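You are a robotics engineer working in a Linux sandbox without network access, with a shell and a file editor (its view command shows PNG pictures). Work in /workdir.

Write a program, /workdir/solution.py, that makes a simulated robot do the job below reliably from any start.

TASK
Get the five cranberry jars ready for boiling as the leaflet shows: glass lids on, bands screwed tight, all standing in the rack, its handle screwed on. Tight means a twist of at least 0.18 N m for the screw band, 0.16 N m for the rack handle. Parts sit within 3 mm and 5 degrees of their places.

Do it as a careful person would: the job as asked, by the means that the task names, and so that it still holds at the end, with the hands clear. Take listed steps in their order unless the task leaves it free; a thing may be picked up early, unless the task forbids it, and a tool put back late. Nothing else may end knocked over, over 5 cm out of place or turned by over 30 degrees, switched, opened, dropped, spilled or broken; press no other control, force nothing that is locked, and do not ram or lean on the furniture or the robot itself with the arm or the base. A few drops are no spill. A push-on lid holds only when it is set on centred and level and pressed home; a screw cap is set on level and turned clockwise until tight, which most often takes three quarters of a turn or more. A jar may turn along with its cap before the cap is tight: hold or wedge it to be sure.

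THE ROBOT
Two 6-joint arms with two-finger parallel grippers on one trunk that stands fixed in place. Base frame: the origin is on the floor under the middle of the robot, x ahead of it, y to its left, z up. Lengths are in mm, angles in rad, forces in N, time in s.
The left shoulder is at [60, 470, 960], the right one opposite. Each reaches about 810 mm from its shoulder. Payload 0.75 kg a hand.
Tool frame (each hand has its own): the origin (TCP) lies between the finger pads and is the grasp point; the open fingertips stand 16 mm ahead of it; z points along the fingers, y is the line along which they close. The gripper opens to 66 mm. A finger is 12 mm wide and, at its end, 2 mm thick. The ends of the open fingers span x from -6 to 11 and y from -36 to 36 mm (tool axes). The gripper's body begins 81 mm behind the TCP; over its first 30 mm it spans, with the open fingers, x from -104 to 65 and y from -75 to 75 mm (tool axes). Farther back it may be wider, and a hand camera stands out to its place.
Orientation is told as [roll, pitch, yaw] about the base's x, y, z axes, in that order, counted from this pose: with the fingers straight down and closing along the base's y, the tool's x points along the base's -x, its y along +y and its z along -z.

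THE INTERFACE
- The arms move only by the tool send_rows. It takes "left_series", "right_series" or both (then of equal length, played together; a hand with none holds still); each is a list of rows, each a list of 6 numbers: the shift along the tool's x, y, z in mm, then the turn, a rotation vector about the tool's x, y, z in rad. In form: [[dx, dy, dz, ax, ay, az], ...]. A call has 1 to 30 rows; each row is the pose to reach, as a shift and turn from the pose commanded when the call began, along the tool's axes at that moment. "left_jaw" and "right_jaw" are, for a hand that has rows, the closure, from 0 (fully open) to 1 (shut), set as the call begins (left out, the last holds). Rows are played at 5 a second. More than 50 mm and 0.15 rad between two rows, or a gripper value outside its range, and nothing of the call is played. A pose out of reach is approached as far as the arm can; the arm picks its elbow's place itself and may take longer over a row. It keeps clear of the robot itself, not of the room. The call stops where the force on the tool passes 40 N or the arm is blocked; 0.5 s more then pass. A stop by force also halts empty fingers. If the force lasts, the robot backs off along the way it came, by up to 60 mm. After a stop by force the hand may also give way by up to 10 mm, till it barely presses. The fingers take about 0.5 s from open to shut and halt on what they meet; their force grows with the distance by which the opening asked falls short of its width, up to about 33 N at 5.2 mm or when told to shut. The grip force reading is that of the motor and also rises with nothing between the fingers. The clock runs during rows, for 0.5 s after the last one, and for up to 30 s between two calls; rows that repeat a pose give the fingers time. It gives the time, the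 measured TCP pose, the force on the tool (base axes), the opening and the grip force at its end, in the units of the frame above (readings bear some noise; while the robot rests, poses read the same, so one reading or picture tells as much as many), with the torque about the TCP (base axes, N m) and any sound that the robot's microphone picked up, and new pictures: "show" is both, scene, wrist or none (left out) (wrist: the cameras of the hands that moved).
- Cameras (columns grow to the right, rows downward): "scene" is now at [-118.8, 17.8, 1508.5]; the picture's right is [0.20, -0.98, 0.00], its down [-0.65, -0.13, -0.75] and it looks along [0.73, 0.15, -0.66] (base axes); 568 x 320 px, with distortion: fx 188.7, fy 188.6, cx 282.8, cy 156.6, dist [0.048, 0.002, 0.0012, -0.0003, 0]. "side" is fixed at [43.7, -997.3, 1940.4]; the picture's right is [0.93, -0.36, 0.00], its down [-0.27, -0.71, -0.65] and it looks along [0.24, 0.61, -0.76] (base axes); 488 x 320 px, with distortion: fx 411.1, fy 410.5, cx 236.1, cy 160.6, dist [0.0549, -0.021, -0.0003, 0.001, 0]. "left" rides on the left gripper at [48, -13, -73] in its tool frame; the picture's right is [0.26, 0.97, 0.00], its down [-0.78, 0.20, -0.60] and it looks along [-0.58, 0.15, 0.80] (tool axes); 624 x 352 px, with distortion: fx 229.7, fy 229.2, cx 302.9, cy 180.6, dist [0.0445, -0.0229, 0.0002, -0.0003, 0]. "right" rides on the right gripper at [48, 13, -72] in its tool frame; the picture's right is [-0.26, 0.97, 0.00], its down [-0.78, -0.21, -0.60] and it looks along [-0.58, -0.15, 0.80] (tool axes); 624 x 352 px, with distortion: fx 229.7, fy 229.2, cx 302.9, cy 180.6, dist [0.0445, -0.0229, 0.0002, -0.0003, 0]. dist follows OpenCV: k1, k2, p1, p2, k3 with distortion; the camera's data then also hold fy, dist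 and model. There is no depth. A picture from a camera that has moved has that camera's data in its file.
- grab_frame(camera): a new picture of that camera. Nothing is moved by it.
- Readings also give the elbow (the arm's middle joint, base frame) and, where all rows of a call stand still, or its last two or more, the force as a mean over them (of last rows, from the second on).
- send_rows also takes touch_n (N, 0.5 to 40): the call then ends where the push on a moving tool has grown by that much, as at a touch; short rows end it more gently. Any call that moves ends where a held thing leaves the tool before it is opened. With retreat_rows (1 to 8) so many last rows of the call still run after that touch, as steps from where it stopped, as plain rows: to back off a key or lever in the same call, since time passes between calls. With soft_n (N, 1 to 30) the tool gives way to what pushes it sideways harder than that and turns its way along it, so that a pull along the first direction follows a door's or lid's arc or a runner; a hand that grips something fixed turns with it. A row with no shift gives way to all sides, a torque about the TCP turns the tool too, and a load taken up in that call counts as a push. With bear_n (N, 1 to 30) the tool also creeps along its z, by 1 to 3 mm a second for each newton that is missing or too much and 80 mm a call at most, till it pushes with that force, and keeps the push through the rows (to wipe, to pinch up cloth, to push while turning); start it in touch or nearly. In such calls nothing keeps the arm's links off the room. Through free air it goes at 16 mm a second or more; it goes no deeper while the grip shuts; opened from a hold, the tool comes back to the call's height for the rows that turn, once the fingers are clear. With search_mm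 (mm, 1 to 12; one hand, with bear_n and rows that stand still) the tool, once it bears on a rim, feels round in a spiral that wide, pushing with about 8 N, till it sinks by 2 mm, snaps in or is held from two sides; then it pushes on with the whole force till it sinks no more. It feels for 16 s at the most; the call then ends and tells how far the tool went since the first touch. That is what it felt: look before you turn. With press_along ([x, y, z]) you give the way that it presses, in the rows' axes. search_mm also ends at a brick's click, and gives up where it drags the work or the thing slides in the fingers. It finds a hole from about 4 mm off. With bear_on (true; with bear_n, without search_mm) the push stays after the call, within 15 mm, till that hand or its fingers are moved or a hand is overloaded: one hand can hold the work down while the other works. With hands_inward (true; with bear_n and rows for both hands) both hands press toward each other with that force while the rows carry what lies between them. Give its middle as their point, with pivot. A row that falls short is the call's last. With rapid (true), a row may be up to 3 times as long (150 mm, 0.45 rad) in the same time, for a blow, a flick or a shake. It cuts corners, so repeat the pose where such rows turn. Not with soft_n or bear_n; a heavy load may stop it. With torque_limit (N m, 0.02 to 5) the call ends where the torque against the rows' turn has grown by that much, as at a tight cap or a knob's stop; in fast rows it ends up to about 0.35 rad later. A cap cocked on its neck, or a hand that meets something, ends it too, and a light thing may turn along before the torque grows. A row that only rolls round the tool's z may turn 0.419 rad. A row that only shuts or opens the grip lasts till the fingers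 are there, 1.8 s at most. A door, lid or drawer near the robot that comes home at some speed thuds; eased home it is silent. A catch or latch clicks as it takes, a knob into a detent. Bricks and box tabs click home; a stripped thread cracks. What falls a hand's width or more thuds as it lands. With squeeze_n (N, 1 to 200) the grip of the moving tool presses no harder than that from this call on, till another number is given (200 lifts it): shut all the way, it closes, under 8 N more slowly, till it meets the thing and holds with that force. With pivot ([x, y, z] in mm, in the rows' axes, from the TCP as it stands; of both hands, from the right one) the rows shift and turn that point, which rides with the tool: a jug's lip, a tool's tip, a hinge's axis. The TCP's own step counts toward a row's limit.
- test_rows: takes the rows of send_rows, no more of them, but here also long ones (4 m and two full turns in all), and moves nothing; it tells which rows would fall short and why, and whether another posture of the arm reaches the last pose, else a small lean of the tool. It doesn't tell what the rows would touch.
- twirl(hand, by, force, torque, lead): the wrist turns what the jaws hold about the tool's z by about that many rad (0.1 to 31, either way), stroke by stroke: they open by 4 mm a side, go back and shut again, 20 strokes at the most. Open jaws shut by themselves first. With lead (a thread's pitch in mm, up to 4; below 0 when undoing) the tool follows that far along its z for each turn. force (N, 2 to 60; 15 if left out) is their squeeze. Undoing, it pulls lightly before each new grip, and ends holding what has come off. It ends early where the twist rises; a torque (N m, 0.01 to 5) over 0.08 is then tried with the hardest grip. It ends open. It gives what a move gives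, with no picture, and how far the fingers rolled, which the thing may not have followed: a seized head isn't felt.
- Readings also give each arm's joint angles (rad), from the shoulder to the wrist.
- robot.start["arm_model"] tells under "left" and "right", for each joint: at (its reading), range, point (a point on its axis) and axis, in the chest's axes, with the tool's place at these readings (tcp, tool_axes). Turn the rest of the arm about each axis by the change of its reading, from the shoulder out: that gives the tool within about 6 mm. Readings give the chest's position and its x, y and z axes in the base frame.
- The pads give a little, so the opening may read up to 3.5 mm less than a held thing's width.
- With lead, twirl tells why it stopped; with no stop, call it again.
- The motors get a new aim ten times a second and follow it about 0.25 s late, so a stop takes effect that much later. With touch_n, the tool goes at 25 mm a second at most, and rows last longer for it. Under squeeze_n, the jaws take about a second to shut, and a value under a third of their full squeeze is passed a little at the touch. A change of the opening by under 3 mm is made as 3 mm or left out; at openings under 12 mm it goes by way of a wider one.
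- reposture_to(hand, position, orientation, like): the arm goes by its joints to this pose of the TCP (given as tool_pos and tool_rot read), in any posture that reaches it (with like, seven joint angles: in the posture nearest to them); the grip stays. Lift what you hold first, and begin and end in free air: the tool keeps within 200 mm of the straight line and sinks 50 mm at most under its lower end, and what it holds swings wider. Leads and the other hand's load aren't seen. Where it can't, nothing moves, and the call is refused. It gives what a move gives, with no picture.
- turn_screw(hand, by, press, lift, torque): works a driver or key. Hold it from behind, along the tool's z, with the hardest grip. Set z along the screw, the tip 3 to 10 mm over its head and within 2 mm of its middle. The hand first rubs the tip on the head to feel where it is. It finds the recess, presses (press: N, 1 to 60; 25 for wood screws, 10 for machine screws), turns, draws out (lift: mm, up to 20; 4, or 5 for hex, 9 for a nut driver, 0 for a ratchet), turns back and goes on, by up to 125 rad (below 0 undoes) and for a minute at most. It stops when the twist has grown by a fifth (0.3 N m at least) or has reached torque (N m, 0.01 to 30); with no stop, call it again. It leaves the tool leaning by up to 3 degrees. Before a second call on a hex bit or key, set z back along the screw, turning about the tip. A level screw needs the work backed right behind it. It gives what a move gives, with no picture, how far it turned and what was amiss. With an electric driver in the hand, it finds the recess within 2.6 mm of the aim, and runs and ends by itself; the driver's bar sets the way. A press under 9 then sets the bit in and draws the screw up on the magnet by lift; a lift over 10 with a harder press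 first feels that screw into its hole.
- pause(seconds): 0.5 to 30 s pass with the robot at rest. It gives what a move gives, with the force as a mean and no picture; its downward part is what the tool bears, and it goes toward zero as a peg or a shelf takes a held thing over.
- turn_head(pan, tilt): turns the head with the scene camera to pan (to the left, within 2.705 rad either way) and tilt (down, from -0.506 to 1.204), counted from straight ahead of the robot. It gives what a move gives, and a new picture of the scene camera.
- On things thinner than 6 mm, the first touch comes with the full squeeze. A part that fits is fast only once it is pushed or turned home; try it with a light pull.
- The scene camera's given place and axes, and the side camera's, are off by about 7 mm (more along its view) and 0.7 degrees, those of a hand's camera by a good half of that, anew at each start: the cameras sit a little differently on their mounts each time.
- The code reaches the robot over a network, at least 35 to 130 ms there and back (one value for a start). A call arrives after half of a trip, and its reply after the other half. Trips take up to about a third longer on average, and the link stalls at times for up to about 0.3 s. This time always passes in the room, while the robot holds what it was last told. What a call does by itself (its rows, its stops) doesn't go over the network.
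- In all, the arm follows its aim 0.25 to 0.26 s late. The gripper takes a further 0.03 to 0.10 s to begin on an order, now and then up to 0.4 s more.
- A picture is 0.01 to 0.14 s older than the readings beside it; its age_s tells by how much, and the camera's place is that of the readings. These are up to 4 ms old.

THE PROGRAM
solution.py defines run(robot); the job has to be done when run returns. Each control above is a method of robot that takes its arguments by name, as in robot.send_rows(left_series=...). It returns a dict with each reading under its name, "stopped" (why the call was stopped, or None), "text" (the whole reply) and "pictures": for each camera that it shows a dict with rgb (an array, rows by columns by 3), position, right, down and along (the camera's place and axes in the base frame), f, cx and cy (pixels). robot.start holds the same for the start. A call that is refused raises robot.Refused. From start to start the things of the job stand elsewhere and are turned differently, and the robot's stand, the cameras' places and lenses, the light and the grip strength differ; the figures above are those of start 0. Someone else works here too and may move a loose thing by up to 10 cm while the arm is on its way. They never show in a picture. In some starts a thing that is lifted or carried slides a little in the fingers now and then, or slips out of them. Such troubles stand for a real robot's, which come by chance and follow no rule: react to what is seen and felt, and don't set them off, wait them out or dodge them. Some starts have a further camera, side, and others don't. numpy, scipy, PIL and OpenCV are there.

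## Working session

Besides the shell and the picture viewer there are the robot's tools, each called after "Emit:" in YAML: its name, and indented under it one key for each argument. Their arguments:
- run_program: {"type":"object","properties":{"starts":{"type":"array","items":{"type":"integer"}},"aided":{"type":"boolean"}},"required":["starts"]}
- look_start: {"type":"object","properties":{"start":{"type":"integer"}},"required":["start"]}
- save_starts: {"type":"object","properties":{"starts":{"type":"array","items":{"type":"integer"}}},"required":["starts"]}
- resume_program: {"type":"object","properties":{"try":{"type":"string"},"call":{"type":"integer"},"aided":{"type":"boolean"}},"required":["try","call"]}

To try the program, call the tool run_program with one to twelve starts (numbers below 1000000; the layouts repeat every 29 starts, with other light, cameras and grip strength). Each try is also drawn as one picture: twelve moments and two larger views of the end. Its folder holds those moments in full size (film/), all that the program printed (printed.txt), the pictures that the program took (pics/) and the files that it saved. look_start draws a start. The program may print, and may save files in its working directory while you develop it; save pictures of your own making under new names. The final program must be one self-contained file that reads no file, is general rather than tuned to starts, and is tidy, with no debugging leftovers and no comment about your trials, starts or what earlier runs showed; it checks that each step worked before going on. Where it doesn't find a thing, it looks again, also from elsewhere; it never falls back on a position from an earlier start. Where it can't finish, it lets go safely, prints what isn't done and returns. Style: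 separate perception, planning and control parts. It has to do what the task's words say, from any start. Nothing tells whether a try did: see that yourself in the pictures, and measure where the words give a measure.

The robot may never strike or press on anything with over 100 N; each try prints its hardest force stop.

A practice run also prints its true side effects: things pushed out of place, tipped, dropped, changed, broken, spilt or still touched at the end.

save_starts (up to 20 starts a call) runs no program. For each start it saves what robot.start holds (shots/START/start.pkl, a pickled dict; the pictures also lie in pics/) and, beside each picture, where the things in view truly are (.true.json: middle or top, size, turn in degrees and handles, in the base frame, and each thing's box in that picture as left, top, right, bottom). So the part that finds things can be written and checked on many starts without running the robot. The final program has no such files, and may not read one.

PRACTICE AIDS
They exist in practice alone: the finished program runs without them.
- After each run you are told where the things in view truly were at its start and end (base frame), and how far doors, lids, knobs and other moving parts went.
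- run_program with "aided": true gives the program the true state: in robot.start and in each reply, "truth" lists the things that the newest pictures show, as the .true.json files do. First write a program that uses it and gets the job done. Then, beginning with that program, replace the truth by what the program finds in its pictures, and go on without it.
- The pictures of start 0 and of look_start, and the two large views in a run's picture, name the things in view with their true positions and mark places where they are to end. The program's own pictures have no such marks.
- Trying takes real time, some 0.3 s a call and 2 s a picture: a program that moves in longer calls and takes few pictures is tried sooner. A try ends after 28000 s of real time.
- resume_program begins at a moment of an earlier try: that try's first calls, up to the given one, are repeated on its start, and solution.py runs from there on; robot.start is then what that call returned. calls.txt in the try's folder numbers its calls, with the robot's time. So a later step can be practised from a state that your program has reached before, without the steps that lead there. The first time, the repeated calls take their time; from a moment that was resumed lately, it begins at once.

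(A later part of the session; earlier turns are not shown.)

```bash
cd /workdir && cat src/a_head.py src/b_model.py src/e_world.py src/g_arm.py
```

```text
"""Get five cranberry jars ready for boiling.

In the leaflet's order: the rack is drawn within reach, the jars go into its wells, then come the
glass lids, the screw bands and the handle. The file has four parts: the model of robot and
things, perception, planning and control. Lengths are in mm, angles in rad, in the base frame.
"""
from collections import namedtuple
from dataclasses import dataclass, field, replace

import cv2
import numpy as np
from scipy import ndimage
from scipy.optimize import least_squares
from scipy.spatial.transform import Rotation

# ======================================================================================
# Model: the robot and the things
# ======================================================================================

X, Y, UP = np.eye(3)
FLAT = np.array([1.0, 1.0, 0.0])
SIDES = ("left", "right")
OUTWARD = {"left": 1.0, "right": -1.0}  # sign of y on each arm's side
OTHER = {"left": "right", "right": "left"}
SHOULDER = {side: np.array([60.0, 470.0 * OUTWARD[side], 960.0]) for side in SIDES}
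UPPER_ARM = np.array([60.0, 0.0, 300.0])
FOREARM, HAND = 300.0, 200.0
FINGERTIP = np.array([3.8, 0.0, 15.2])  # midway between the fingertips, in the tool frame

TABLE, TRAY = 745.0, 751.0  # heights of the table top and of the trays' floors
WORKSPACE = (np.array([175.0, -480.0]), np.array([680.0, 640.0]))

# A round thing: its size, the circles that show as edges (radius, height over the foot, which
# part of the circle shows) and the walls that show as silhouettes (radius, from, to).
Shape = namedtuple("Shape", "name radius height rings walls")
JAR = Shape("jar", 27.0, 68.0,
            ((24.4, 68.0, "far"), (21.3, 68.0, "near"), (24.4, 54.2, "all"), (27.0, 45.5, "facing"),
             (26.3, 2.0, "facing")),
            ((27.0, 4.0, 45.0),))
LID = Shape("lid", 24.7, 12.8, ((24.5, 12.8, "all"),), ())
BAND = Shape("band", 28.3, 19.5, ((28.3, 19.5, "all"), (18.5, 19.4, "all"), (28.1, 0.0, "facing")),
             ((28.2, 2.0, 18.0),))
WELL = Shape("well", 30.3, 21.0, ((30.3, 20.7, "all"), (28.0, 4.5, "far"), (30.0, 3.5, "facing")), ())
RACK = Shape("rack", 104.0, 21.0, ((104.0, 3.5, "all"), (11.0, 3.5, "facing")), ())
HANDLE = Shape("handle", 16.6, 124.0,
               ((8.1, 0.0, "bottom"), (7.8, 17.0, "top"), (16.4, 103.5, "bottom"), (15.9, 123.0, "top")),
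               ((8.1, 1.0, 16.0), (3.2, 22.0, 96.0), (16.6, 105.0, 120.5)))
KNOB = 112.0  # from the mouth of the handle's socket to the middle of its knob
WELL_CIRCLE = 71.5  # distance of the wells from the rack's stud

# What is uppermost in a well at each stage of the work, and its foot's height over the rack's.
EMPTY, FILLED, COVERED, BANDED, TIGHT = range(5)
STAGES = ((WELL, 0.0), (JAR, 4.0), (LID, 66.0), (BAND, 66.0), (BAND, 61.0))


@dataclass(eq=False)
class Thing:
    """A thing as it was last seen. The handle's foot is the mouth of its socket."""
    shape: Shape
    foot: np.ndarray
    axis: np.ndarray = field(default_factory=UP.copy)
    yaw: float = 0.0
    stages: tuple = (EMPTY,) * 5  # of the rack's wells
    match: float = 0.0  # the share of its outline that the pictures confirmed

    def at(self, height):
        return self.foot + height * self.axis

    def part(self, well, stage=None):
        """Of the rack: the uppermost part in a well, now or at a given stage."""
        shape, height = STAGES[self.stages[well] if stage is None else stage]
        out = heading(self.yaw + 0.4 * np.pi * well)
        return Thing(shape, self.at(height) + WELL_CIRCLE * (out - self.axis * (out @ self.axis)), self.axis)

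    def jars(self, but=None):
        """Of the rack: the jars that stand in it."""
        return [self.part(well, FILLED) for well in range(5) if self.stages[well] != EMPTY and well != but]

    def in_frame(self, position, axes):
        return replace(self, foot=(self.foot - position) @ axes, axis=self.axis @ axes)

    def from_frame(self, position, axes):
        return replace(self, foot=position + axes @ self.foot, axis=axes @ self.axis)


def unit(vector):
    return vector / (np.linalg.norm(vector, axis=-1, keepdims=True) + 1e-12)


def turn(rotation_vector):
    return Rotation.from_rotvec(rotation_vector).as_matrix()


def turn_of(matrix):
    return Rotation.from_matrix(matrix).as_rotvec()


def heading(angle):
    return np.array([np.cos(angle), np.sin(angle), 0.0])


def bearing(vector):
    return float(np.arctan2(vector[1], vector[0]))


def gap(a, b):
    """Distance between two points, seen from above."""
    return float(np.hypot(a[0] - b[0], a[1] - b[1]))


def wrap(angle, period=2 * np.pi):
    return (angle + period / 2) % period - period / 2


def fingers_down(yaw, lean=0.0, toward=0.0):
    """Tool axes for fingers that point down, leaning by `lean` to the compass angle `toward`."""
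    return turn(-lean * heading(toward + np.pi / 2)) @ turn(yaw * UP) @ np.diag([-1.0, 1.0, -1.0])


def chain(side, joints):
    """TCP, tool axes, and a point on each joint's axis with its direction."""
    spin = -OUTWARD[side]
    local = np.array([spin * UP, Y, Y, spin * UP, Y, spin * UP])
    frames = [np.eye(3)]
    for step in turn(local * np.asarray(joints)[:, None]):
        frames.append(frames[-1] @ step)
    elbow = SHOULDER[side] + frames[2] @ UPPER_ARM
    wrist = elbow + FOREARM * frames[3][:, 2]
    points = np.array([SHOULDER[side], SHOULDER[side], elbow, wrist, wrist, wrist])
    axes = np.array([frame @ axis for frame, axis in zip(frames, local)])
    return wrist + HAND * frames[6][:, 2], frames[6], points, axes


def forward(side, joints):
    return chain(side, joints)[:2]


def jacobian(side, joints, point):
    """How a point that rides with the tool moves with each joint (3 x 6)."""
    _, _, points, axes = chain(side, joints)
    return np.cross(axes, point - points).T


def inverse(side, position, axes):
    """Joint angles for a tool pose; the arm is stretched toward a pose that is out of reach."""
    spin, upper = -OUTWARD[side], np.linalg.norm(UPPER_ARM)
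    wrist = position - HAND * axes[:, 2] - SHOULDER[side]
    span = min(np.linalg.norm(wrist), upper + FOREARM - 0.5)
    crank = np.arctan2(UPPER_ARM[0], UPPER_ARM[2])
    lift = (np.arctan2(np.hypot(wrist[0], wrist[1]), wrist[2]) - crank
            - np.arccos((upper ** 2 + span ** 2 - FOREARM ** 2) / (2 * upper * span)))
    elbow = np.pi + crank - np.arccos((upper ** 2 + FOREARM ** 2 - span ** 2) / (2 * upper * FOREARM))
    rest = (turn(bearing(wrist) * UP) @ turn((lift + elbow) * Y)).T @ axes
    return np.array([spin * bearing(wrist), lift, elbow, spin * np.arctan2(rest[1, 2], rest[0, 2]),
                     np.arccos(np.clip(rest[2, 2], -1, 1)), spin * np.arctan2(rest[2, 1], -rest[2, 0])])


def read_pose(reply, side):
    axes = Rotation.from_euler("xyz", reply[side + "_tool_rot"]).as_matrix() @ fingers_down(0.0)
    return np.array(reply[side + "_tool_pos"], float), axes


def read_joints(reply, side):
    """The motors' angles, taken from the tool's pose where they agree, as that has more digits."""
    coarse = np.delete(np.array(reply[side + "_joint angles"], float), 2)
    fine = coarse + wrap(inverse(side, *read_pose(reply, side)) - coarse)
    return fine if np.abs(fine - coarse).max() < 0.01 else coarse




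class World:
    """What is known of the things: the loose parts, the handle, and the rack with its contents."""

    def __init__(self):
        self.loose, self.handle, self.rack = [], None, None

    def survey(self, views):
        """Calibrate both arms on these views, and take in the things on which several agree."""
        fixes = [fix for view in views for thing in detect(view, (JAR, LID, BAND)) + [find_rack(view, (EMPTY,) * 5)]
                 if thing is not None for fix in fixes_of(view, thing)]
        calibrations = {view.calibration.side: view.calibration for view in views}
        calibrate_joints([calibrations[side] for side in SIDES], fixes)
        racks = [find_rack(view, (EMPTY,) * 5, 0.3) for view in dict.fromkeys(fix.view for fix in fixes if fix.shape is WELL)]
        self.rack = max((rack for rack in racks if rack is not None), key=lambda rack: rack.match, default=None)
        places = [fix.view.camera.hit(fix.view.camera.axes @ fix.local, fix.height) for fix in fixes]
        groups = [(fix.shape, [there for other, there in zip(fixes, places) if other.shape is fix.shape and gap(here, there) < 8])
                  for fix, here in zip(fixes, places) if fix.shape is not WELL]
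        for shape, group in sorted(groups, key=lambda entry: -len(entry[1])):
            foot = np.mean(group, axis=0) * FLAT + TRAY * UP
            if len(group) > 1 and not self.on_rack(foot) and all(gap(foot, thing.foot) > 35 for thing in self.loose):
                self.loose.append(Thing(shape, foot))
        self.seek_handle(views)

    def on_rack(self, point):
        return self.rack is not None and gap(point, self.rack.foot) < RACK.radius

    def jars(self, but=None):
        """All jars, as they may hide other things."""
        return [thing for thing in self.loose if thing.shape is JAR and thing is not but] + (self.rack.jars() if self.rack else [])

    def seek_handle(self, views):
        self.handle = find_handle(views, self.loose + (self.rack.jars() if self.rack else []), self.handle)
        return self.handle

    def notice(self, view):
        """Take in the loose parts that a view shows from near by."""
        for thing in detect(view, (JAR, LID, BAND), 0.6):
            if self.on_rack(thing.foot) or not view.near(thing.foot):
                continue
            known = next((other for other in self.loose if gap(other.foot, thing.foot) < 35), None)
            if known is None and view.shows(thing.at(thing.shape.height)[None], self.jars())[0]:
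                self.loose.append(Thing(thing.shape, thing.foot * FLAT + TRAY * UP))
            elif known is not None and known.shape is thing.shape and gap(known.foot, thing.foot) > 8:
                known.foot = thing.foot * FLAT + TRAY * UP

    def measure(self, view, thing):
        """A loose part as a close view shows it, standing on tray or table; None if it is gone."""
        blocks = self.jars(but=thing)
        fit = track([view], thing, spread([4, 4, 4], 0.015), blocks=blocks, least=0.4)
        if not looks_right(view, fit):
            return None
        floor = min((TABLE, TRAY), key=lambda height: abs(height - fit.foot[2]))
        if abs(fit.foot[2] - floor) > 5:
            return fit
        top = view.camera.hit(fit.at(thing.shape.height) - view.camera.position, floor + thing.shape.height)
        return track([view], Thing(thing.shape, top - thing.shape.height * UP), spread([1, 1, 0]), (), blocks)

    def follow_rack(self, view):
        """Update the rack's place from a view; False if the view does not show it."""
        expected = replace(self.rack, foot=self.rack.foot * FLAT + TABLE * UP, axis=UP)
        fit = track([view], expected, spread([3, 3, 1.1], 0.006, 0.03), least=0.12)
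        if not looks_right(view, fit):
            fit = find_rack(view, self.rack.stages, 0.3)
        self.rack = fit or self.rack
        return fit is not None

    def advance(self, well, stage):
        self.rack.stages = self.rack.stages[:well] + (stage,) + self.rack.stages[well + 1:]

    def obstacles(self, but=None):
        """Upright cylinders (x, y, radius, top) round all things but one, or all but one well."""
        things = [thing for thing in self.loose if thing is not but]
        if self.rack is not None:
            things += [self.rack.part(well) for well in range(5) if well != but]
        cylinders = [[*thing.foot[:2], max(thing.shape.radius, 27), thing.foot[2] + thing.shape.height] for thing in things]
        if self.handle is not None and self.handle is not but:
            cylinders += [[*self.handle.at(z)[:2], radius, self.handle.at(z)[2] + radius]
                          for z, radius in ((10, 12), (35, 10), (55, 10), (80, 10), (KNOB, 19))]
        return np.array(cylinders).reshape(-1, 4)

    def measure_part(self, view, well, stage, modes):
        """The uppermost part that a well holds at a stage, as a view shows it; None if it does not."""
        fit = track([view], self.rack.part(well, stage), modes, (3, 1.5), self.rack.jars(but=well), least=0.4)
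        return fit if looks_right(view, fit) else None

    def measure_seat(self, view, well, stage):
        """Where the part of a stage has to sit, from what a view shows below it; None if it does not."""
        if stage == FILLED:
            return self.rack.part(well, stage).foot if self.follow_rack(view) else None
        below = self.measure_part(view, well, stage - 1, spread([2.5, 2.5, 1.3]))
        if below is None:
            return None
        seat = below.at(STAGES[stage][1] - STAGES[stage - 1][1])
        return seat + (TABLE + STAGES[stage][1] - seat[2]) / 2 * UP


def measure_held(views, held):
    """A thing in the hand as the views show it. The pads keep it in their middle, but it may slide and pivot."""
    modes = np.diag([2.5, 0.5, 2.0, 0.012, 0.04, 0.0])[:5]
    fit = track(views, held, modes, in_hand=True, least=0.25)
    return fit if fit is not None and fit.match > 0.3 else held


def measure_offered(view, handle, pinch, hinge):
    """The handle that the other hand holds out. It may have slid, and pivoted about the line between that hand's pads."""
    pivot = np.r_[np.cross(hinge, handle.at(HANDLE.height) - pinch), hinge]
    modes = np.vstack([spread([2.0, 2.0, 2.0], 0.01, 0.01), 0.08 * pivot, np.r_[3 * handle.axis, 0, 0, 0]])
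    fit = track([view], handle, modes)
    return fit if fit is not None and fit.match > 0.25 else handle


def sits_right(part, seat):
    """Whether a part that was seen stands level on its seat."""
    return part is not None and gap(part.foot, seat) < 4.5 and abs(part.foot[2] - seat[2]) < 3.5 and part.axis[2] > np.cos(0.1)


# ======================================================================================
# Control: one arm
# ======================================================================================

STIFFNESS = np.array([43.0, 265.0, 227.0, 10.0, 37.0, 10.0])  # of the joints, N m per rad
ROLL = np.eye(6)[5]
STIFF = 0.15  # N m beyond the wrist's friction at which a thread counts as run down
TIGHTENING = 0.33  # N m to be read, of which some 0.06 is the wrist's friction; the job asks for 0.18 at most


class Setback(Exception):
    """A step did not work, but may when it is begun anew."""


class Impasse(Exception):
    """The job cannot be finished."""


def sag(joints):
    """How far each joint rests from its command under the arm's weight."""
    return np.array([0.0, 0.0105 + 0.024 * np.sin(joints[1]), 0.008, 0.0, 0.001, 0.0])


def friction(joints):
    """How far friction holds each joint back behind a moving command."""
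    return np.array([0.0025, 0.58 * sag(joints)[1], 0.007, 0.0012, 0.001, 0.0045])


def rows_of(side, commands):
    """Joint commands as rows of the tool, counted from the first. A step too long for one row is halved."""
    position, axes = forward(side, commands[0])

    def row(command):
        there, turned = forward(side, command)
        return np.r_[(there - position) @ axes, turn_of(axes.T @ turned)].round(6)

    rows = []
    for before, command in zip(commands, commands[1:]):
        shift, swing = np.linalg.norm((row(command) - row(before)).reshape(2, 3), axis=1)
        if shift > 46 or (swing > 0.14 and not np.allclose(command[:5], before[:5])):
            rows.append(row((before + command) / 2).tolist())
        rows.append(row(command).tolist())
    return rows


class Arm:
    """Moves one arm by its true joint angles, making up for their errors, sag and friction."""

    def __init__(self, robot, state, side):
        self.robot, self.state, self.side = robot, state, side
        self.calibration = Calibration(side, robot.start)
        self.clockwise = -OUTWARD[side]  # the sign of the last joint's clockwise roll
        self.lag = sag(self.readings)  # readings less commands
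        self.held, self.held_width = None, 0.0  # what the hand carries, in the tool frame

    @property
    def readings(self):
        return read_joints(self.state, self.side)

    @property
    def joints(self):
        return self.readings + self.calibration.offsets

    @property
    def pose(self):
        return forward(self.side, self.joints)

    @property
    def width(self):
        return self.state[self.side + "_grip_width"]

    @property
    def push(self):
        return self.state[self.side + "_wrist_force"][2]

    @property
    def twist(self):
        return self.state[self.side + "_wrist_torque"][2]

    def point(self, local):
        position, axes = self.pose
        return position + axes @ local

    def holds(self, grip):
        return abs(self.width - grip.width) < 3.5

    def send(self, commands, opening=None, **options):
        """Play joint commands as rows of the tool. Tells why the call was stopped, if it was."""
        options[self.side + "_series"] = rows_of(self.side, [self.readings - self.lag, *commands])
        if opening is not None:
            options[self.side + "_jaw"] = 1 - opening / OPEN
        self.state.update(self.robot.send_rows(**options))
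        stopped = self.state["stopped"]
        self.lag = 0.3 * sag(self.readings) if stopped else self.readings - commands[-1]
        if self.held is not None and self.width < 0.6 * self.held_width:
            name, self.held = self.held.shape.name, None
            raise Setback(f"the {name} slipped out of the fingers")
        return stopped

    def follow(self, path, touching=False, **options):
        """Take the joints through a path, with commands that lead each joint by its friction.

        Unless the hand may end up `touching` something, the lag is learnt anew from where it ends.
        """
        while len(path) > 24:
            stopped, path = self.follow(path[:20], touching, opening=options.get("opening")), path[20:]
            if stopped:
                return stopped
        start = aim = self.readings
        slack, way, commands = self.slack(), np.zeros(6), []
        for goal in np.array(path) - self.calibration.offsets:
            moving = np.abs(goal - aim) > 0.0012
            way, aim = np.where(moving, np.sign(goal - aim), way), np.where(moving, goal, aim)
            slack = slack + moving * 0.8 * (-way * friction(goal) - slack)
            commands.append(aim - sag(goal) - slack)
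        stopped = self.send(commands, **options)
        if not stopped and not touching:
            end = self.readings
            slack = np.where((np.abs(end - start) > 0.002) & (way != 0), -way * friction(end), self.slack())
            self.lag += 0.65 * (sag(end) + slack - self.lag)
        return stopped

    def slack(self):
        """The part of each joint's lag that friction holds."""
        limit = friction(self.readings)
        return np.clip(self.lag - sag(self.readings), -limit, limit)

    def move(self, position, axes, step=12.0, swing=0.1, **options):
        return self.follow(joint_line(self.side, self.joints, position, axes, step, swing), **options)

    def shift(self, way, step=12.0):
        position, axes = self.pose
        return self.move(position + way, axes, step)

    def view_after(self, path, **options):
        """Follow a path, and take a picture with the hand's camera at its end."""
        if self.follow(path + path[-1:], show="wrist", **options):
            raise Setback("the arm was stopped on its way")
        return View(self.calibration, self.state, self.held)

    def steer(self, local, target, free):
        """Joint angles that put a point of the hand on a target by moving only the `free` joints."""
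        joints = self.joints
        for _ in range(3):
            position, axes = forward(self.side, joints)
            point = position + axes @ local
            joints[free] += np.linalg.solve(jacobian(self.side, joints, point)[:len(free), free], (target - point)[:len(free)])
        return joints

    def trim(self, local, target):
        """Bring a point of the hand over a target with the wrist alone, which has little friction."""
        if gap(self.point(local), target) > 1.5:
            self.follow([self.steer(local, target, [3, 4])] * 2)

    def lower(self, local, target):
        """Bring a point of the hand over a target and down to it, with no heavy joint but the shoulder's lift.

        Gives the height that is left.
        """
        height = self.point(local)[2] - target[2]
        path = [self.steer(local, target, [3, 4])] * 2
        path += [self.steer(local, target + left * UP, [1, 3, 4]) for left in np.arange(0, height, 4.0)[::-1]]
        self.follow(path + path[-1:], touching=True)
        return self.point(local)[2] - target[2]

    def hoist(self, local, height, touching=False):
        """Raise a point of the hand to a height, with no heavy joint but the shoulder's lift."""
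        start = self.point(local)
        heights = np.linspace(start[2], height, 4)[1:]
        self.follow([self.steer(local, start * FLAT + z * UP, [1, 3, 4]) for z in heights], touching)

    def nudge(self, change, rows, **options):
        """Change the joints' commands by that much, wherever the joints then get to."""
        return self.send(self.readings - self.lag + np.linspace(0 * change, change, rows + 1)[1:], **options)

    def grip(self, opening):
        if opening > 0:
            self.held = None
        self.nudge(np.zeros(6), 2 if opening > 0 else 3, opening=opening)

    def press(self, force):
        """Push down until about that force is read, or the hand gives way. The joints' play swallows part of a first push."""
        lowest = self.pose[0][2] - 4
        for _ in range(2):
            if abs(force - self.push) > 3.5 and self.pose[0][2] > lowest:
                torques = jacobian(self.side, self.joints, self.pose[0]).T @ ((self.push - force) * UP) / 1000
                self.nudge(torques / STIFFNESS, 2)

    def relax(self):
        """Take the load off the joints, so that the hand stays where it is when it lets go."""
        self.nudge((self.lag - sag(self.readings)) * (1 - ROLL), 2)

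    def roll(self, angle, step, **options):
        """Roll the hand clockwise about its axis. Tells whether the torque stopped it."""
        stopped = self.nudge(self.clockwise * angle * ROLL, int(abs(angle) / step) + 1, **options)
        return bool(stopped) and "torque" in stopped

    def roll_left(self):
        return ROLL_LIMIT - self.clockwise * self.readings[5]

    def wind_back(self):
        for share in (0.5, 1.0):
            self.roll(share * (self.roll_left() - 2 * ROLL_LIMIT + 0.05), 0.4)

    def stroke(self, force):
        """Press and turn clockwise as far as the wrist goes, or till the fingers slide. Tells whether it got stiff."""
        lowest, stiff = self.pose[0][2] - 7, False
        while self.roll_left() > 0.7 and self.pose[0][2] > lowest and not stiff:
            self.press(force)
            stiff = self.roll(min(self.roll_left() - 0.5, 2.75), 0.26, torque_limit=STIFF) or self.twist > STIFF + 0.04
        self.relax()
        return stiff

    def wrench(self, force):
        """Press and twist bit by bit, as a stop in full turn swings back. Tells whether the full torque was met."""
        self.press(force)
        if self.roll(0.7, 0.05, torque_limit=STIFF):
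            self.press(force)
        for _ in range(8):
            if self.twist < TIGHTENING:
                self.roll((TIGHTENING + 0.07 - self.twist) / STIFFNESS[5], 0.02)
        tight = self.twist >= TIGHTENING
        self.relax()
        return tight
```

```bash
cd /workdir && cat src/f_plan.py src/d_find.py
```

```text
# ======================================================================================
# Planning: grasps, places and ways
# ======================================================================================

REACH = 588.0  # from shoulder to wrist, with the elbow still bent
ROLL_LIMIT = 2.95
OPEN = 66.0
STAND_OFF = 48.0  # how far behind a grasp the hand stops to look
RACK_PLACE = np.array([301.0, 5.0, TABLE])  # where both hands reach the wells with nearly upright fingers

# How a thing is held: the fingertips' height over its foot, and the opening that the jaws then read.
Grip = namedtuple("Grip", "height width")
GRIPS = {JAR: Grip(38.0, 53.1), LID: Grip(9.0, 47.1), BAND: Grip(6.0, 54.2), RACK: Grip(3.5, 21.0),
         HANDLE: Grip(105.0, 32.2)}
ROD_GRIP = Grip(50.0, 5.8)
ON_AXIS = FINGERTIP * [0.25, 1, 1]  # where the fingers hold what the wrist is to turn


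def azimuth(side, point):
    return bearing(point - SHOULDER[side])


def nearer_side(point):
    return "left" if point[1] >= 0 else "right"


def parking(side):
    position = np.array([290.0, 440.0 * OUTWARD[side], 1020.0])
    return position, fingers_down(azimuth(side, position))


def lookouts(side):
    """Poses from which a hand camera sees its half of the table, with the wrist turned in many ways."""
    edge = 520.0 if side == "left" else 400.0
    poses = []
    for x, y, z, lean, yaw in ((540, edge, 975, 0, -1.6), (410, 210, 980, 0, 0.2), (420, 40, 950, 0, -0.1),
                               (380, 0, 980, 0.15, 0.9), (390, edge - 230, 1010, 0, 0.7)):
        position = np.array([x, y * OUTWARD[side], z], float)
        toward = azimuth(side, position)
        poses.append((position, fingers_down(toward + yaw * OUTWARD[side], lean, toward)))
    return poses


def view_of(side, point, height=190.0, yaw=0.0):
    """A pose from which the hand camera looks down on a point, past the open fingers."""
    toward = azimuth(side, point)
    position = point * FLAT + (TABLE + height) * UP - 15 * heading(toward + yaw)
    return position, fingers_down(toward + yaw, lean_for(side, position, toward, 0.0), toward)


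def in_reach(side, position, axes, back=STAND_OFF, reach=REACH):
    wrists = position - np.outer([HAND, HAND + back], axes[:, 2])
    return np.linalg.norm(wrists - SHOULDER[side], axis=1).max() <= reach


def lean_for(side, position, toward, back=STAND_OFF, reach=REACH):
    """The least lean of the fingers to a compass angle with which the TCP gets to a position."""
    return next((lean for lean in np.arange(0, 0.8, 0.02)
                 if in_reach(side, position, fingers_down(toward, lean, toward), back, reach)), 0.8)


def hand_points(opening):
    """Points on the outside of the fingers, the camera and the gripper's body, in the tool frame."""
    half = opening / 2
    sections = ((15, half + 3, -2, 9), (-5, half + 10, -8, 13), (-25, half + 17, -15, 17), (-50, half + 32, -24, 24),
                (-62, 38, 30, 72), (-81, 75, -104, 65))
    return np.array([[x, y * sign, z] for z, y, back, front in sections
                     for x in np.linspace(back, front, 2 + (front - back) // 35) for sign in (-1, 0, 1) if sign or z < -60])


def held_points(held):
    """Points on the outside of a thing in the hand, in the tool frame."""
    across = unit(np.cross(held.axis, Y))
    rim = [np.cos(angle) * across + np.sin(angle) * Y for angle in np.arange(0, 2 * np.pi, np.pi / 6)]
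    rings = held.shape.rings + ((held.shape.rings[0][0], 0.0, "all"),)
    return np.array([held.at(height) + radius * out for radius, height, _ in rings for out in rim])


def clearance(points, obstacles):
    """The least distance of points from the cylinders, and from the upright things behind the workspace."""
    beside = np.linalg.norm(points[:, None, :2] - obstacles[:, :2], axis=2) - obstacles[:, 2]
    behind = WORKSPACE[1][0] + 10 + 0.5 * (points[:, 2] - TABLE) - points[:, 0]
    return min(np.maximum(beside, points[:, 2:] - obstacles[:, 3]).min(initial=np.inf), behind.min())


def easiest(side, poses, opening, obstacles):
    """Of the poses in reach, the one that best unites room for the hand with an unstrained wrist."""
    def strain(pose):
        position, axes = pose
        room = clearance(position + hand_points(opening) @ axes.T, obstacles)
        _, _, _, _, bend, roll = inverse(side, *pose)
        return 1.5 * max(0.0, 12 - room) + 25 * np.arccos(min(1.0, -axes[2, 2])) + 2 * abs(roll) + 40 * max(0.0, 0.6 - bend)

    return min((pose for pose in poses if in_reach(side, *pose, reach=REACH + 6)), key=strain, default=None)


def plan_grasp(side, thing, seat, obstacles):
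    """The tool's pose for taking a standing thing such that it can also be set on `seat`."""
    height = GRIPS[thing.shape].height
    point, target = thing.at(height), seat + (height + FINGERTIP[2]) * UP
    least = lean_for(side, target, azimuth(side, seat))
    poses = []
    for yaw in azimuth(side, point) + np.linspace(-1.6, 1.6, 33):
        lean = max(least, lean_for(side, point - fingers_down(yaw) @ FINGERTIP * [1, 1, 0.8], yaw))
        axes = fingers_down(yaw, lean, yaw)
        poses.append((point + 3 * np.sin(lean) * UP - axes @ FINGERTIP, axes))
    return easiest(side, poses, OPEN, obstacles)


def plan_rack_grasp(side, centre):
    """The tool's pose for taking the rack by the collar of its stud."""
    point, toward = centre * FLAT + (TABLE + GRIPS[RACK].height) * UP, azimuth(side, centre)
    axes = fingers_down(toward, lean_for(side, point + FINGERTIP[2] * UP, toward), toward)
    return point - axes @ FINGERTIP, axes


def plan_standing_grasp(side, handle):
    """The tool's pose for taking the standing handle by its knob, as upright as can be."""
    point, toward = handle.at(GRIPS[HANDLE].height), azimuth(side, handle.foot)
    axes = fingers_down(toward, lean_for(side, point + FINGERTIP[2] * UP, toward, 20.0, REACH + 8), toward)
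    return point - axes @ ON_AXIS, axes


def plan_rod_grasp(side, handle):
    """The tool's pose for taking the lying handle by its rod, with the camera over the socket."""
    point, toward = handle.at(ROD_GRIP.height) - 7.5 * UP, azimuth(side, handle.foot)
    yaw = toward + np.clip(wrap(bearing(handle.axis) - toward), -ROLL_LIMIT, ROLL_LIMIT)
    axes = fingers_down(yaw, lean_for(side, point + FINGERTIP[2] * UP, toward), toward)
    return point - axes @ FINGERTIP, axes


def choose_well(rack, stage, thing, side):
    """Jars fill the far wells first, so that none is carried over another; other parts go to the arm's side."""
    wells = [well for well in range(5) if rack.stages[well] == stage - 1]
    if stage == FILLED:
        return max(wells, key=lambda well: gap(rack.part(well).foot, thing.foot))
    return min(wells, key=lambda well: gap(rack.part(well).foot, SHOULDER[side]))


def free_spot(side, obstacles):
    """A place on the bare table, on that arm's side, that is far from all things."""
    spots = [np.array([315.0, y * OUTWARD[side], TABLE]) for y in (210, 250, 290, 330, 370)]
    return max(spots, key=lambda spot: min(70.0, clearance(spot[None], obstacles)))


def upright(held, axes):
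    """Tool axes near the given ones in which the held thing stands upright."""
    tilt = np.cross(axes @ held.axis, UP)
    return turn(unit(tilt) * np.arcsin(min(1.0, np.linalg.norm(tilt)))) @ axes


def plan_setting(side, held, seat, obstacles):
    """The tool's pose for setting the held thing upright on a seat."""
    turns = [upright(held, fingers_down(yaw)) for yaw in azimuth(side, seat) + np.linspace(-1.6, 1.6, 33)]
    return easiest(side, [(seat - axes @ held.foot, axes) for axes in turns], OPEN, obstacles)


def wound_back(side, point):
    """Upright tool axes from which the wrist can roll clockwise for nearly a full turn."""
    return fingers_down(azimuth(side, point) + ROLL_LIMIT - 0.08)


def plan_handover(side, held):
    """The tool's pose for offering to the other hand the knob of the handle that it holds by the rod."""
    inward = -OUTWARD[side] * np.pi / 2
    axes = fingers_down(inward, np.pi / 4, inward) @ turn(np.cross(held.axis, -X))
    return np.array([330.0, -30.0 * OUTWARD[side], 960.0]) - axes @ held.at(KNOB), axes


def plan_knob_grasp(side, handle):
    """The tool's pose for taking the offered handle by its knob, in line with its rod."""
    inward = -OUTWARD[side] * np.pi / 2
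    axes = fingers_down(inward, np.pi / 4, inward)
    axes = turn(np.cross(axes[:, 2], -handle.axis)) @ axes
    return handle.at(GRIPS[HANDLE].height) - axes @ ON_AXIS, axes


def joint_line(side, joints, position, axes, step, swing=0.1):
    """Joint angles along a straight way of the tool, in steps of that length and angle at most."""
    start, start_axes = forward(side, joints)
    roll = inverse(side, position, axes)[5]

    def joints_at(share):
        along = unit(start_axes[:, 2] + share * (axes[:, 2] - start_axes[:, 2]))
        across = unit(np.cross(Y, along))
        wrist = start + share * (position - start) - HAND * along - SHOULDER[side]
        wrist *= min(1.0, (REACH + 10) / np.linalg.norm(wrist))
        arm = inverse(side, SHOULDER[side] + wrist + HAND * along, np.c_[across, np.cross(along, across), along])
        return np.r_[arm[:5], joints[5] + share * (roll - joints[5])]

    count = int(np.linalg.norm(position - start) / step) + 1
    for _ in range(6):
        path = [joints_at(share) for share in np.arange(1, count + 1) / count]
        frames = [start_axes] + [forward(side, pose)[1] for pose in path]
        widest = max(np.linalg.norm(turn_of(a.T @ b)) for a, b in zip(frames, frames[1:]))
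        if widest <= swing:
            break
        count = min(int(count * widest / swing) + 1, 150)
    return path


def plan_way(side, joints, position, axes, points, obstacles, step):
    """Joint angles that take the tool up, across and down, with its `points` clear of all things."""
    height = -np.inf
    for pose in joint_line(side, joints, position, axes, 10.0, 0.08):
        tcp, turned = forward(side, pose)
        offsets = points @ turned.T
        near = np.linalg.norm((tcp + offsets)[:, None, :2] - obstacles[:, :2], axis=2) < obstacles[:, 2] + 12
        floor = np.where(near, obstacles[:, 3] + 15, 0).max(axis=1, initial=TRAY + 28)
        height = max(height, (floor - offsets[:, 2]).max())
    start, start_axes = forward(side, joints)
    path = [joints]
    if start[2] < height - 2:
        path += joint_line(side, joints, start * FLAT + height * UP, start_axes, 20.0)
        path += path[-1:]
    path += joint_line(side, path[-1], position * FLAT + max(height, position[2]) * UP, axes, step)
    if position[2] < height - 2:
        path += path[-1:] + joint_line(side, path[-1], position, axes, 20.0)
    return path[1:]


def probing_pattern(spacing):
    """Offsets at which to try a part that has not sunk in, nearest first."""
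    return [np.zeros(3)] * 4 + [ring * spacing * heading(angle) for ring, count in ((1, 6), (2, 8))
                                for angle in np.arange(count) * 2 * np.pi / count]
# ======================================================================================
# Perception: finding things, and the errors of the joints
# ======================================================================================

CELL = 2.0  # size of a cell in the maps of the workspace
JOINT_ERROR = np.array([0.015, 0.01, 0.012, 0.035, 0.02, 0.04])  # typical lasting errors of the readings
JOINT_SCATTER = np.array([0.001, 0.001, 0.001, 0.002, 0.002, 0.002])  # and what differs from pose to pose
MAP_SIZE = tuple(((WORKSPACE[1] - WORKSPACE[0]) / CELL).astype(int))


def vote_map(camera, edges, shape, height, blur=3.0):
    """For each cell, about the share of a shape's circles that shows with its foot there."""
    rays, onward, weights = edges
    votes, length = np.zeros(np.prod(MAP_SIZE)), 0.0
    for radius, z, part in shape.rings:
        points = camera.hit(rays, height + z)
        steps = camera.hit(onward, height + z) - points
        worth = weights * np.minimum(np.linalg.norm(steps, axis=1), 5.0)
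        across = np.cross(unit(steps), UP)
        for outward in (across, -across):
            centres = points - radius * outward
            near = ((camera.position - centres) * outward).sum(1) > 0
            cells = np.round((centres[:, :2] - WORKSPACE[0]) / CELL).astype(int)
            valid = ((cells >= 0) & (cells < MAP_SIZE)).all(1) & ((part == "all") | (near != (part == "far")))
            votes += np.bincount(np.ravel_multi_index(cells[valid].T, MAP_SIZE), worth[valid], len(votes))
        length += np.pi * radius * (2 if part == "all" else 1)
    return ndimage.gaussian_filter(votes.reshape(MAP_SIZE), blur / CELL) * 2 * np.pi * (blur / CELL) ** 2 / length


def peaks(scores, least, most):
    """The cells that score best within their surroundings, best first."""
    cells = np.argwhere((scores == ndimage.maximum_filter(scores, 15)) & (scores > least))
    return cells[np.argsort(-scores[tuple(cells.T)])[:most]]


def cell_point(cell, height):
    return np.r_[WORKSPACE[0] + CELL * cell, height]


def surface_colours(view, thing, rings):
    """The colours that a view shows along circles on a thing (given like a shape's rings)."""
    camera = view.camera
    points = outline(Thing(Shape("probe", 0, 0, rings, ()), thing.foot, thing.axis), camera.position, 2.5)[0]
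    return sample(view.colour, camera.project(points[view.shows(points)]))


def disc(height, radii=(5.0, 10.0, 15.0)):
    return [(radius, height, "all") for radius in radii]


def share_of(test, colours):
    return test(*colours.T).sum() / (len(colours) + 3)


def cranberry(red, green, blue):
    return (red - green > 0.25 * (red + green + 10)) & (blue > 0.8 * green)


def golden(red, green, blue):
    return (green - blue > 0.33 * (green + 10)) & (red > 0.95 * green) & (red < 1.55 * green)


def pale(*channels):
    return (np.min(channels, axis=0) > 70) & (np.ptp(channels, axis=0) < 0.33 * np.max(channels, axis=0))


def black(*channels):
    brightest = np.max(channels, axis=0)
    return np.clip((130 - brightest) / 70, 0, 1) * np.clip(2.5 - 7 * np.ptp(channels, axis=0) / (brightest + 25), 0, 1)


def looks_right(view, thing):
    """Whether outline and colours suit a thing that is expected there. Level faces may show only glare."""
    if thing is None:
        return False
    shape = thing.shape
    if shape is JAR:
        rings = disc(54.0, (8.0, 16.0)) + [(27.0, 17.0, "facing"), (27.0, 38.0, "facing")]
        return thing.match > 0.36 and share_of(cranberry, surface_colours(view, thing, rings)) > 0.1
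    if shape is BAND:
        rings = disc(shape.height, (23.0,)) + [(28.2, 7.0, "facing"), (28.2, 14.0, "facing")]
        return thing.match > 0.5 and share_of(golden, surface_colours(view, thing, rings)) > 0.15
    if shape is LID:
        middle, rim = (surface_colours(view, thing, rings) for rings in (disc(shape.height), disc(shape.height, (21.0,))))
        on_jar = thing.foot[2] > TRAY + JAR.height / 2  # glass on glass gives only a faint edge
        return thing.match > (0.25 if on_jar else 0.36) and share_of(pale, middle) > 0.6 and share_of(golden, rim) < 0.2
    return thing.match > 0.35


def unmistakable(view, thing):
    """The stricter test for a thing that turns up in a search."""
    if not looks_right(view, thing):
        return False
    if thing.shape is LID:
        greys = surface_colours(view, thing, disc(LID.height, (5.0, 10.0, 15.0, 20.0))).mean(1)
        return thing.match > 0.62 and np.percentile(np.abs(greys / np.median(greys) - 1), 80) < 0.07
    return thing.shape is JAR or thing.match > 0.66


def detect(view, shapes, looseness=1.0):
    """All things of these shapes that one view shows standing on the table or the trays."""
    camera, edges, found = view.camera, view.edge_rays(), []
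    for shape in shapes:
        for cell in peaks(vote_map(camera, edges, shape, TRAY), 0.17 if shape is JAR else 0.3, 12):
            fit = track([view], Thing(shape, cell_point(cell, TRAY)), spread([3, 3, 6 * looseness], 0.025 * looseness),
                        blurs=(2,), least=0.5)
            if unmistakable(view, fit):
                found.append(fit)
    found.sort(key=lambda thing: -thing.match)
    return [thing for i, thing in enumerate(found) if all(gap(thing.foot, other.foot) > 30 for other in found[:i])]


def find_rack(view, stages, looseness=1.0):
    """The rack, where a rim shows together with what its five wells hold; else None."""
    camera, edges = view.camera, view.edge_rays()
    votes = {stage: np.minimum(vote_map(camera, edges, STAGES[stage][0], TABLE + STAGES[stage][1], 4.0), 0.5)
             for stage in set(stages)}
    racks = [Thing(RACK, np.zeros(3), yaw=yaw, stages=stages)
             for yaw in np.arange(0, np.pi * (2 if len(votes) > 1 else 0.4), 0.07)]
    scores = np.array([sum(np.roll(votes[stage], -np.round(rack.part(well).foot[:2] / CELL).astype(int), (0, 1))
                           for well, stage in enumerate(stages)) for rack in racks])
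    fits = [track([view], replace(racks[scores[:, cell[0], cell[1]].argmax()], foot=cell_point(cell, TABLE)),
                  spread([4, 4, 8 * looseness], 0.03 * looseness, 0.05), least=0.5)
            for cell in peaks(scores.max(0) + vote_map(camera, edges, RACK, TABLE, 5.0), 0.6, 2)]
    return max((fit for fit in fits if looks_right(view, fit)), key=lambda fit: fit.match, default=None)


def black_spots(views, height, blocks):
    """Places at a height that the views show black from near by."""
    cells = np.indices(MAP_SIZE)[:, ::2, ::2]
    points = np.c_[WORKSPACE[0] + CELL * cells.reshape(2, -1).T, np.full(cells[0].size, height)]
    total, count = np.zeros(len(points)), np.full(len(points), 0.7)
    for view in views:
        seen = view.shows(points, blocks) & view.near(points)
        total[seen] += black(*sample(view.colour, view.camera.project(points[seen])).T)
        count += seen
    scores = ndimage.gaussian_filter((total / count).reshape(cells[0].shape), 3.5 / CELL)
    return [cell_point(2 * cell, height) for cell in peaks(scores, 0.15, 7)]


def rod_scores(views, knobs, axes, blocks):
    """For each pose of the handle, how far the pictures' edges run along its rod."""
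    rods = knobs[..., None, :] - np.linspace(18, 104, 16)[:, None] * axes[..., None, :]
    total, count = np.zeros(knobs.shape[:-1]), 6.0
    for view in views:
        pixels = view.camera.project(rods)
        normals = unit(pixels[..., -1:, ::-1] - pixels[..., :1, ::-1]) * [1, -1]
        seen = view.shows(rods.reshape(-1, 3), blocks).reshape(rods.shape[:-1])
        total, count = total + (view.agreement(pixels, normals, 2) * seen).sum(-1), count + seen.sum(-1)
    return total / count


def fit_handle(views, guess, blocks=()):
    """The handle as the views show it near a guess; None if they do not."""
    views = [view for view in views if view.near(guess.at(KNOB))]
    best = replace(guess, match=0.22)
    for _ in range(3):
        fit = track(views, best, spread([4, 4, 2], 0.03, 0.03), blocks=blocks, least=0.5)
        if fit is None or fit.match < best.match:
            break
        best = fit
    knob = best.at(KNOB) + np.vstack([radius * np.eye(3) for radius in (-8, -4, 4, 8)])
    colours = [sample(view.colour, view.camera.project(knob[view.shows(knob, blocks)])) for view in views]
    return best if best.match > 0.39 and share_of(black, np.vstack(colours)) > 0.2 else None


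def find_handle(views, others, expected):
    """The handle, standing on its peg or lying: a black knob from which a rod leads to a socket."""
    guesses = [] if expected is None else [expected]
    guesses += [Thing(HANDLE, spot - KNOB * UP) for spot in black_spots(views, TRAY + KNOB, others)]
    axes = np.array([[unit(heading(angle) + 0.06 * UP)] * 7 for angle in np.arange(0, 2 * np.pi, 0.05)])
    aside = np.cross(axes, UP) * np.linspace(-10, 10, 7)[:, None]
    for spot in black_spots(views, TRAY + HANDLE.radius, others):
        scores = rod_scores([view for view in views if view.near(spot)], spot + aside, axes, others)
        guesses += [Thing(HANDLE, spot + aside[i, j] - KNOB * axes[i, j], axes[i, j]) for i, j in peaks(scores, 0.1, 3)]
    fits = [fit_handle(views, guess, others) for guess in guesses]
    return max((fit for fit in fits if fit is not None), key=lambda fit: fit.match, default=None)


Fix = namedtuple("Fix", "view shape height local")  # a thing's top: its true height, and where a camera saw it


def fixes_of(view, thing):
    camera = view.camera
    parts, floor = ([thing.part(well) for well in range(5)], TABLE) if thing.shape is RACK else ([thing], TRAY)
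    return [Fix(view, part.shape, floor + part.shape.height, (part.at(part.shape.height) - camera.position) @ camera.axes)
            for part in parts]


def calibrate_joints(calibrations, fixes):
    """Find the joints' errors for which all views agree on where things are, and on their heights.

    Gives the number of pairs of sightings that then agree.
    """
    views = list(dict.fromkeys(fix.view for fix in fixes))
    owner = np.array([views.index(fix.view) for fix in fixes])
    kinds = np.array([fix.shape.name for fix in fixes])
    first, second = np.nonzero((kinds[:, None] == kinds) & (owner[:, None] < owner))
    spreads = np.r_[JOINT_ERROR, JOINT_ERROR, np.tile(JOINT_SCATTER, len(views))]
    errors = np.zeros((2 + len(views), 6))  # of both arms, then what each single view adds
    for width in np.repeat((22, 14, 8, 5, 3), 3):
        points, slopes, depths = [], np.zeros((len(fixes), 3, *errors.shape)), []
        for i, fix in enumerate(fixes):
            calibration, own = fix.view.calibration, 2 + owner[i]
            arm, joints = SIDES.index(calibration.side), fix.view.joints + errors[own]
            camera = calibration.camera(joints)
            ray = camera.axes @ fix.local
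            point = camera.hit(ray, fix.height)
            motion = jacobian(calibration.side, joints + calibration.offsets, point)
            motion[:2] -= np.outer(ray[:2] / ray[2], motion[2])
            slopes[i, :, arm] = slopes[i, :, own] = motion
            points.append([point[0], point[1], camera.position[2] + ray[2] - fix.height])
            depths.append([-ray[2], np.linalg.norm(ray)])
        points, slopes, (drop, distance) = np.array(points), slopes.reshape(len(fixes), 3, -1), np.array(depths).T
        noise = 0.3 + 0.0015 * distance ** 2 / drop
        apart, variance = (points[first] - points[second])[:, :2], noise[first] ** 2 + noise[second] ** 2
        alike = np.exp(-(apart ** 2).sum(1) / (2 * (width ** 2 + 2 * variance)))
        company = np.bincount(np.r_[first, second], np.r_[alike, alike], len(fixes))
        weights = np.r_[np.repeat(2 * alike / (variance + 0.1 * width ** 2) / (1 + company[first]), 2),
                        1 / ((0.025 * drop) ** 2 + points[:, 2] ** 2)]
        rows = np.vstack([(slopes[first] - slopes[second])[:, :2].reshape(-1, errors.size), slopes[:, 2]])
        pull = rows.T * weights
        errors -= np.linalg.solve(pull @ rows + np.diag(spreads ** -2.0),
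                                  pull @ np.r_[apart.ravel(), points[:, 2]] + errors.ravel() / spreads ** 2).reshape(-1, 6)
        for calibration, offsets in zip(calibrations, errors):
            calibration.offsets = offsets.copy()
    return int((alike > 0.5).sum())
```

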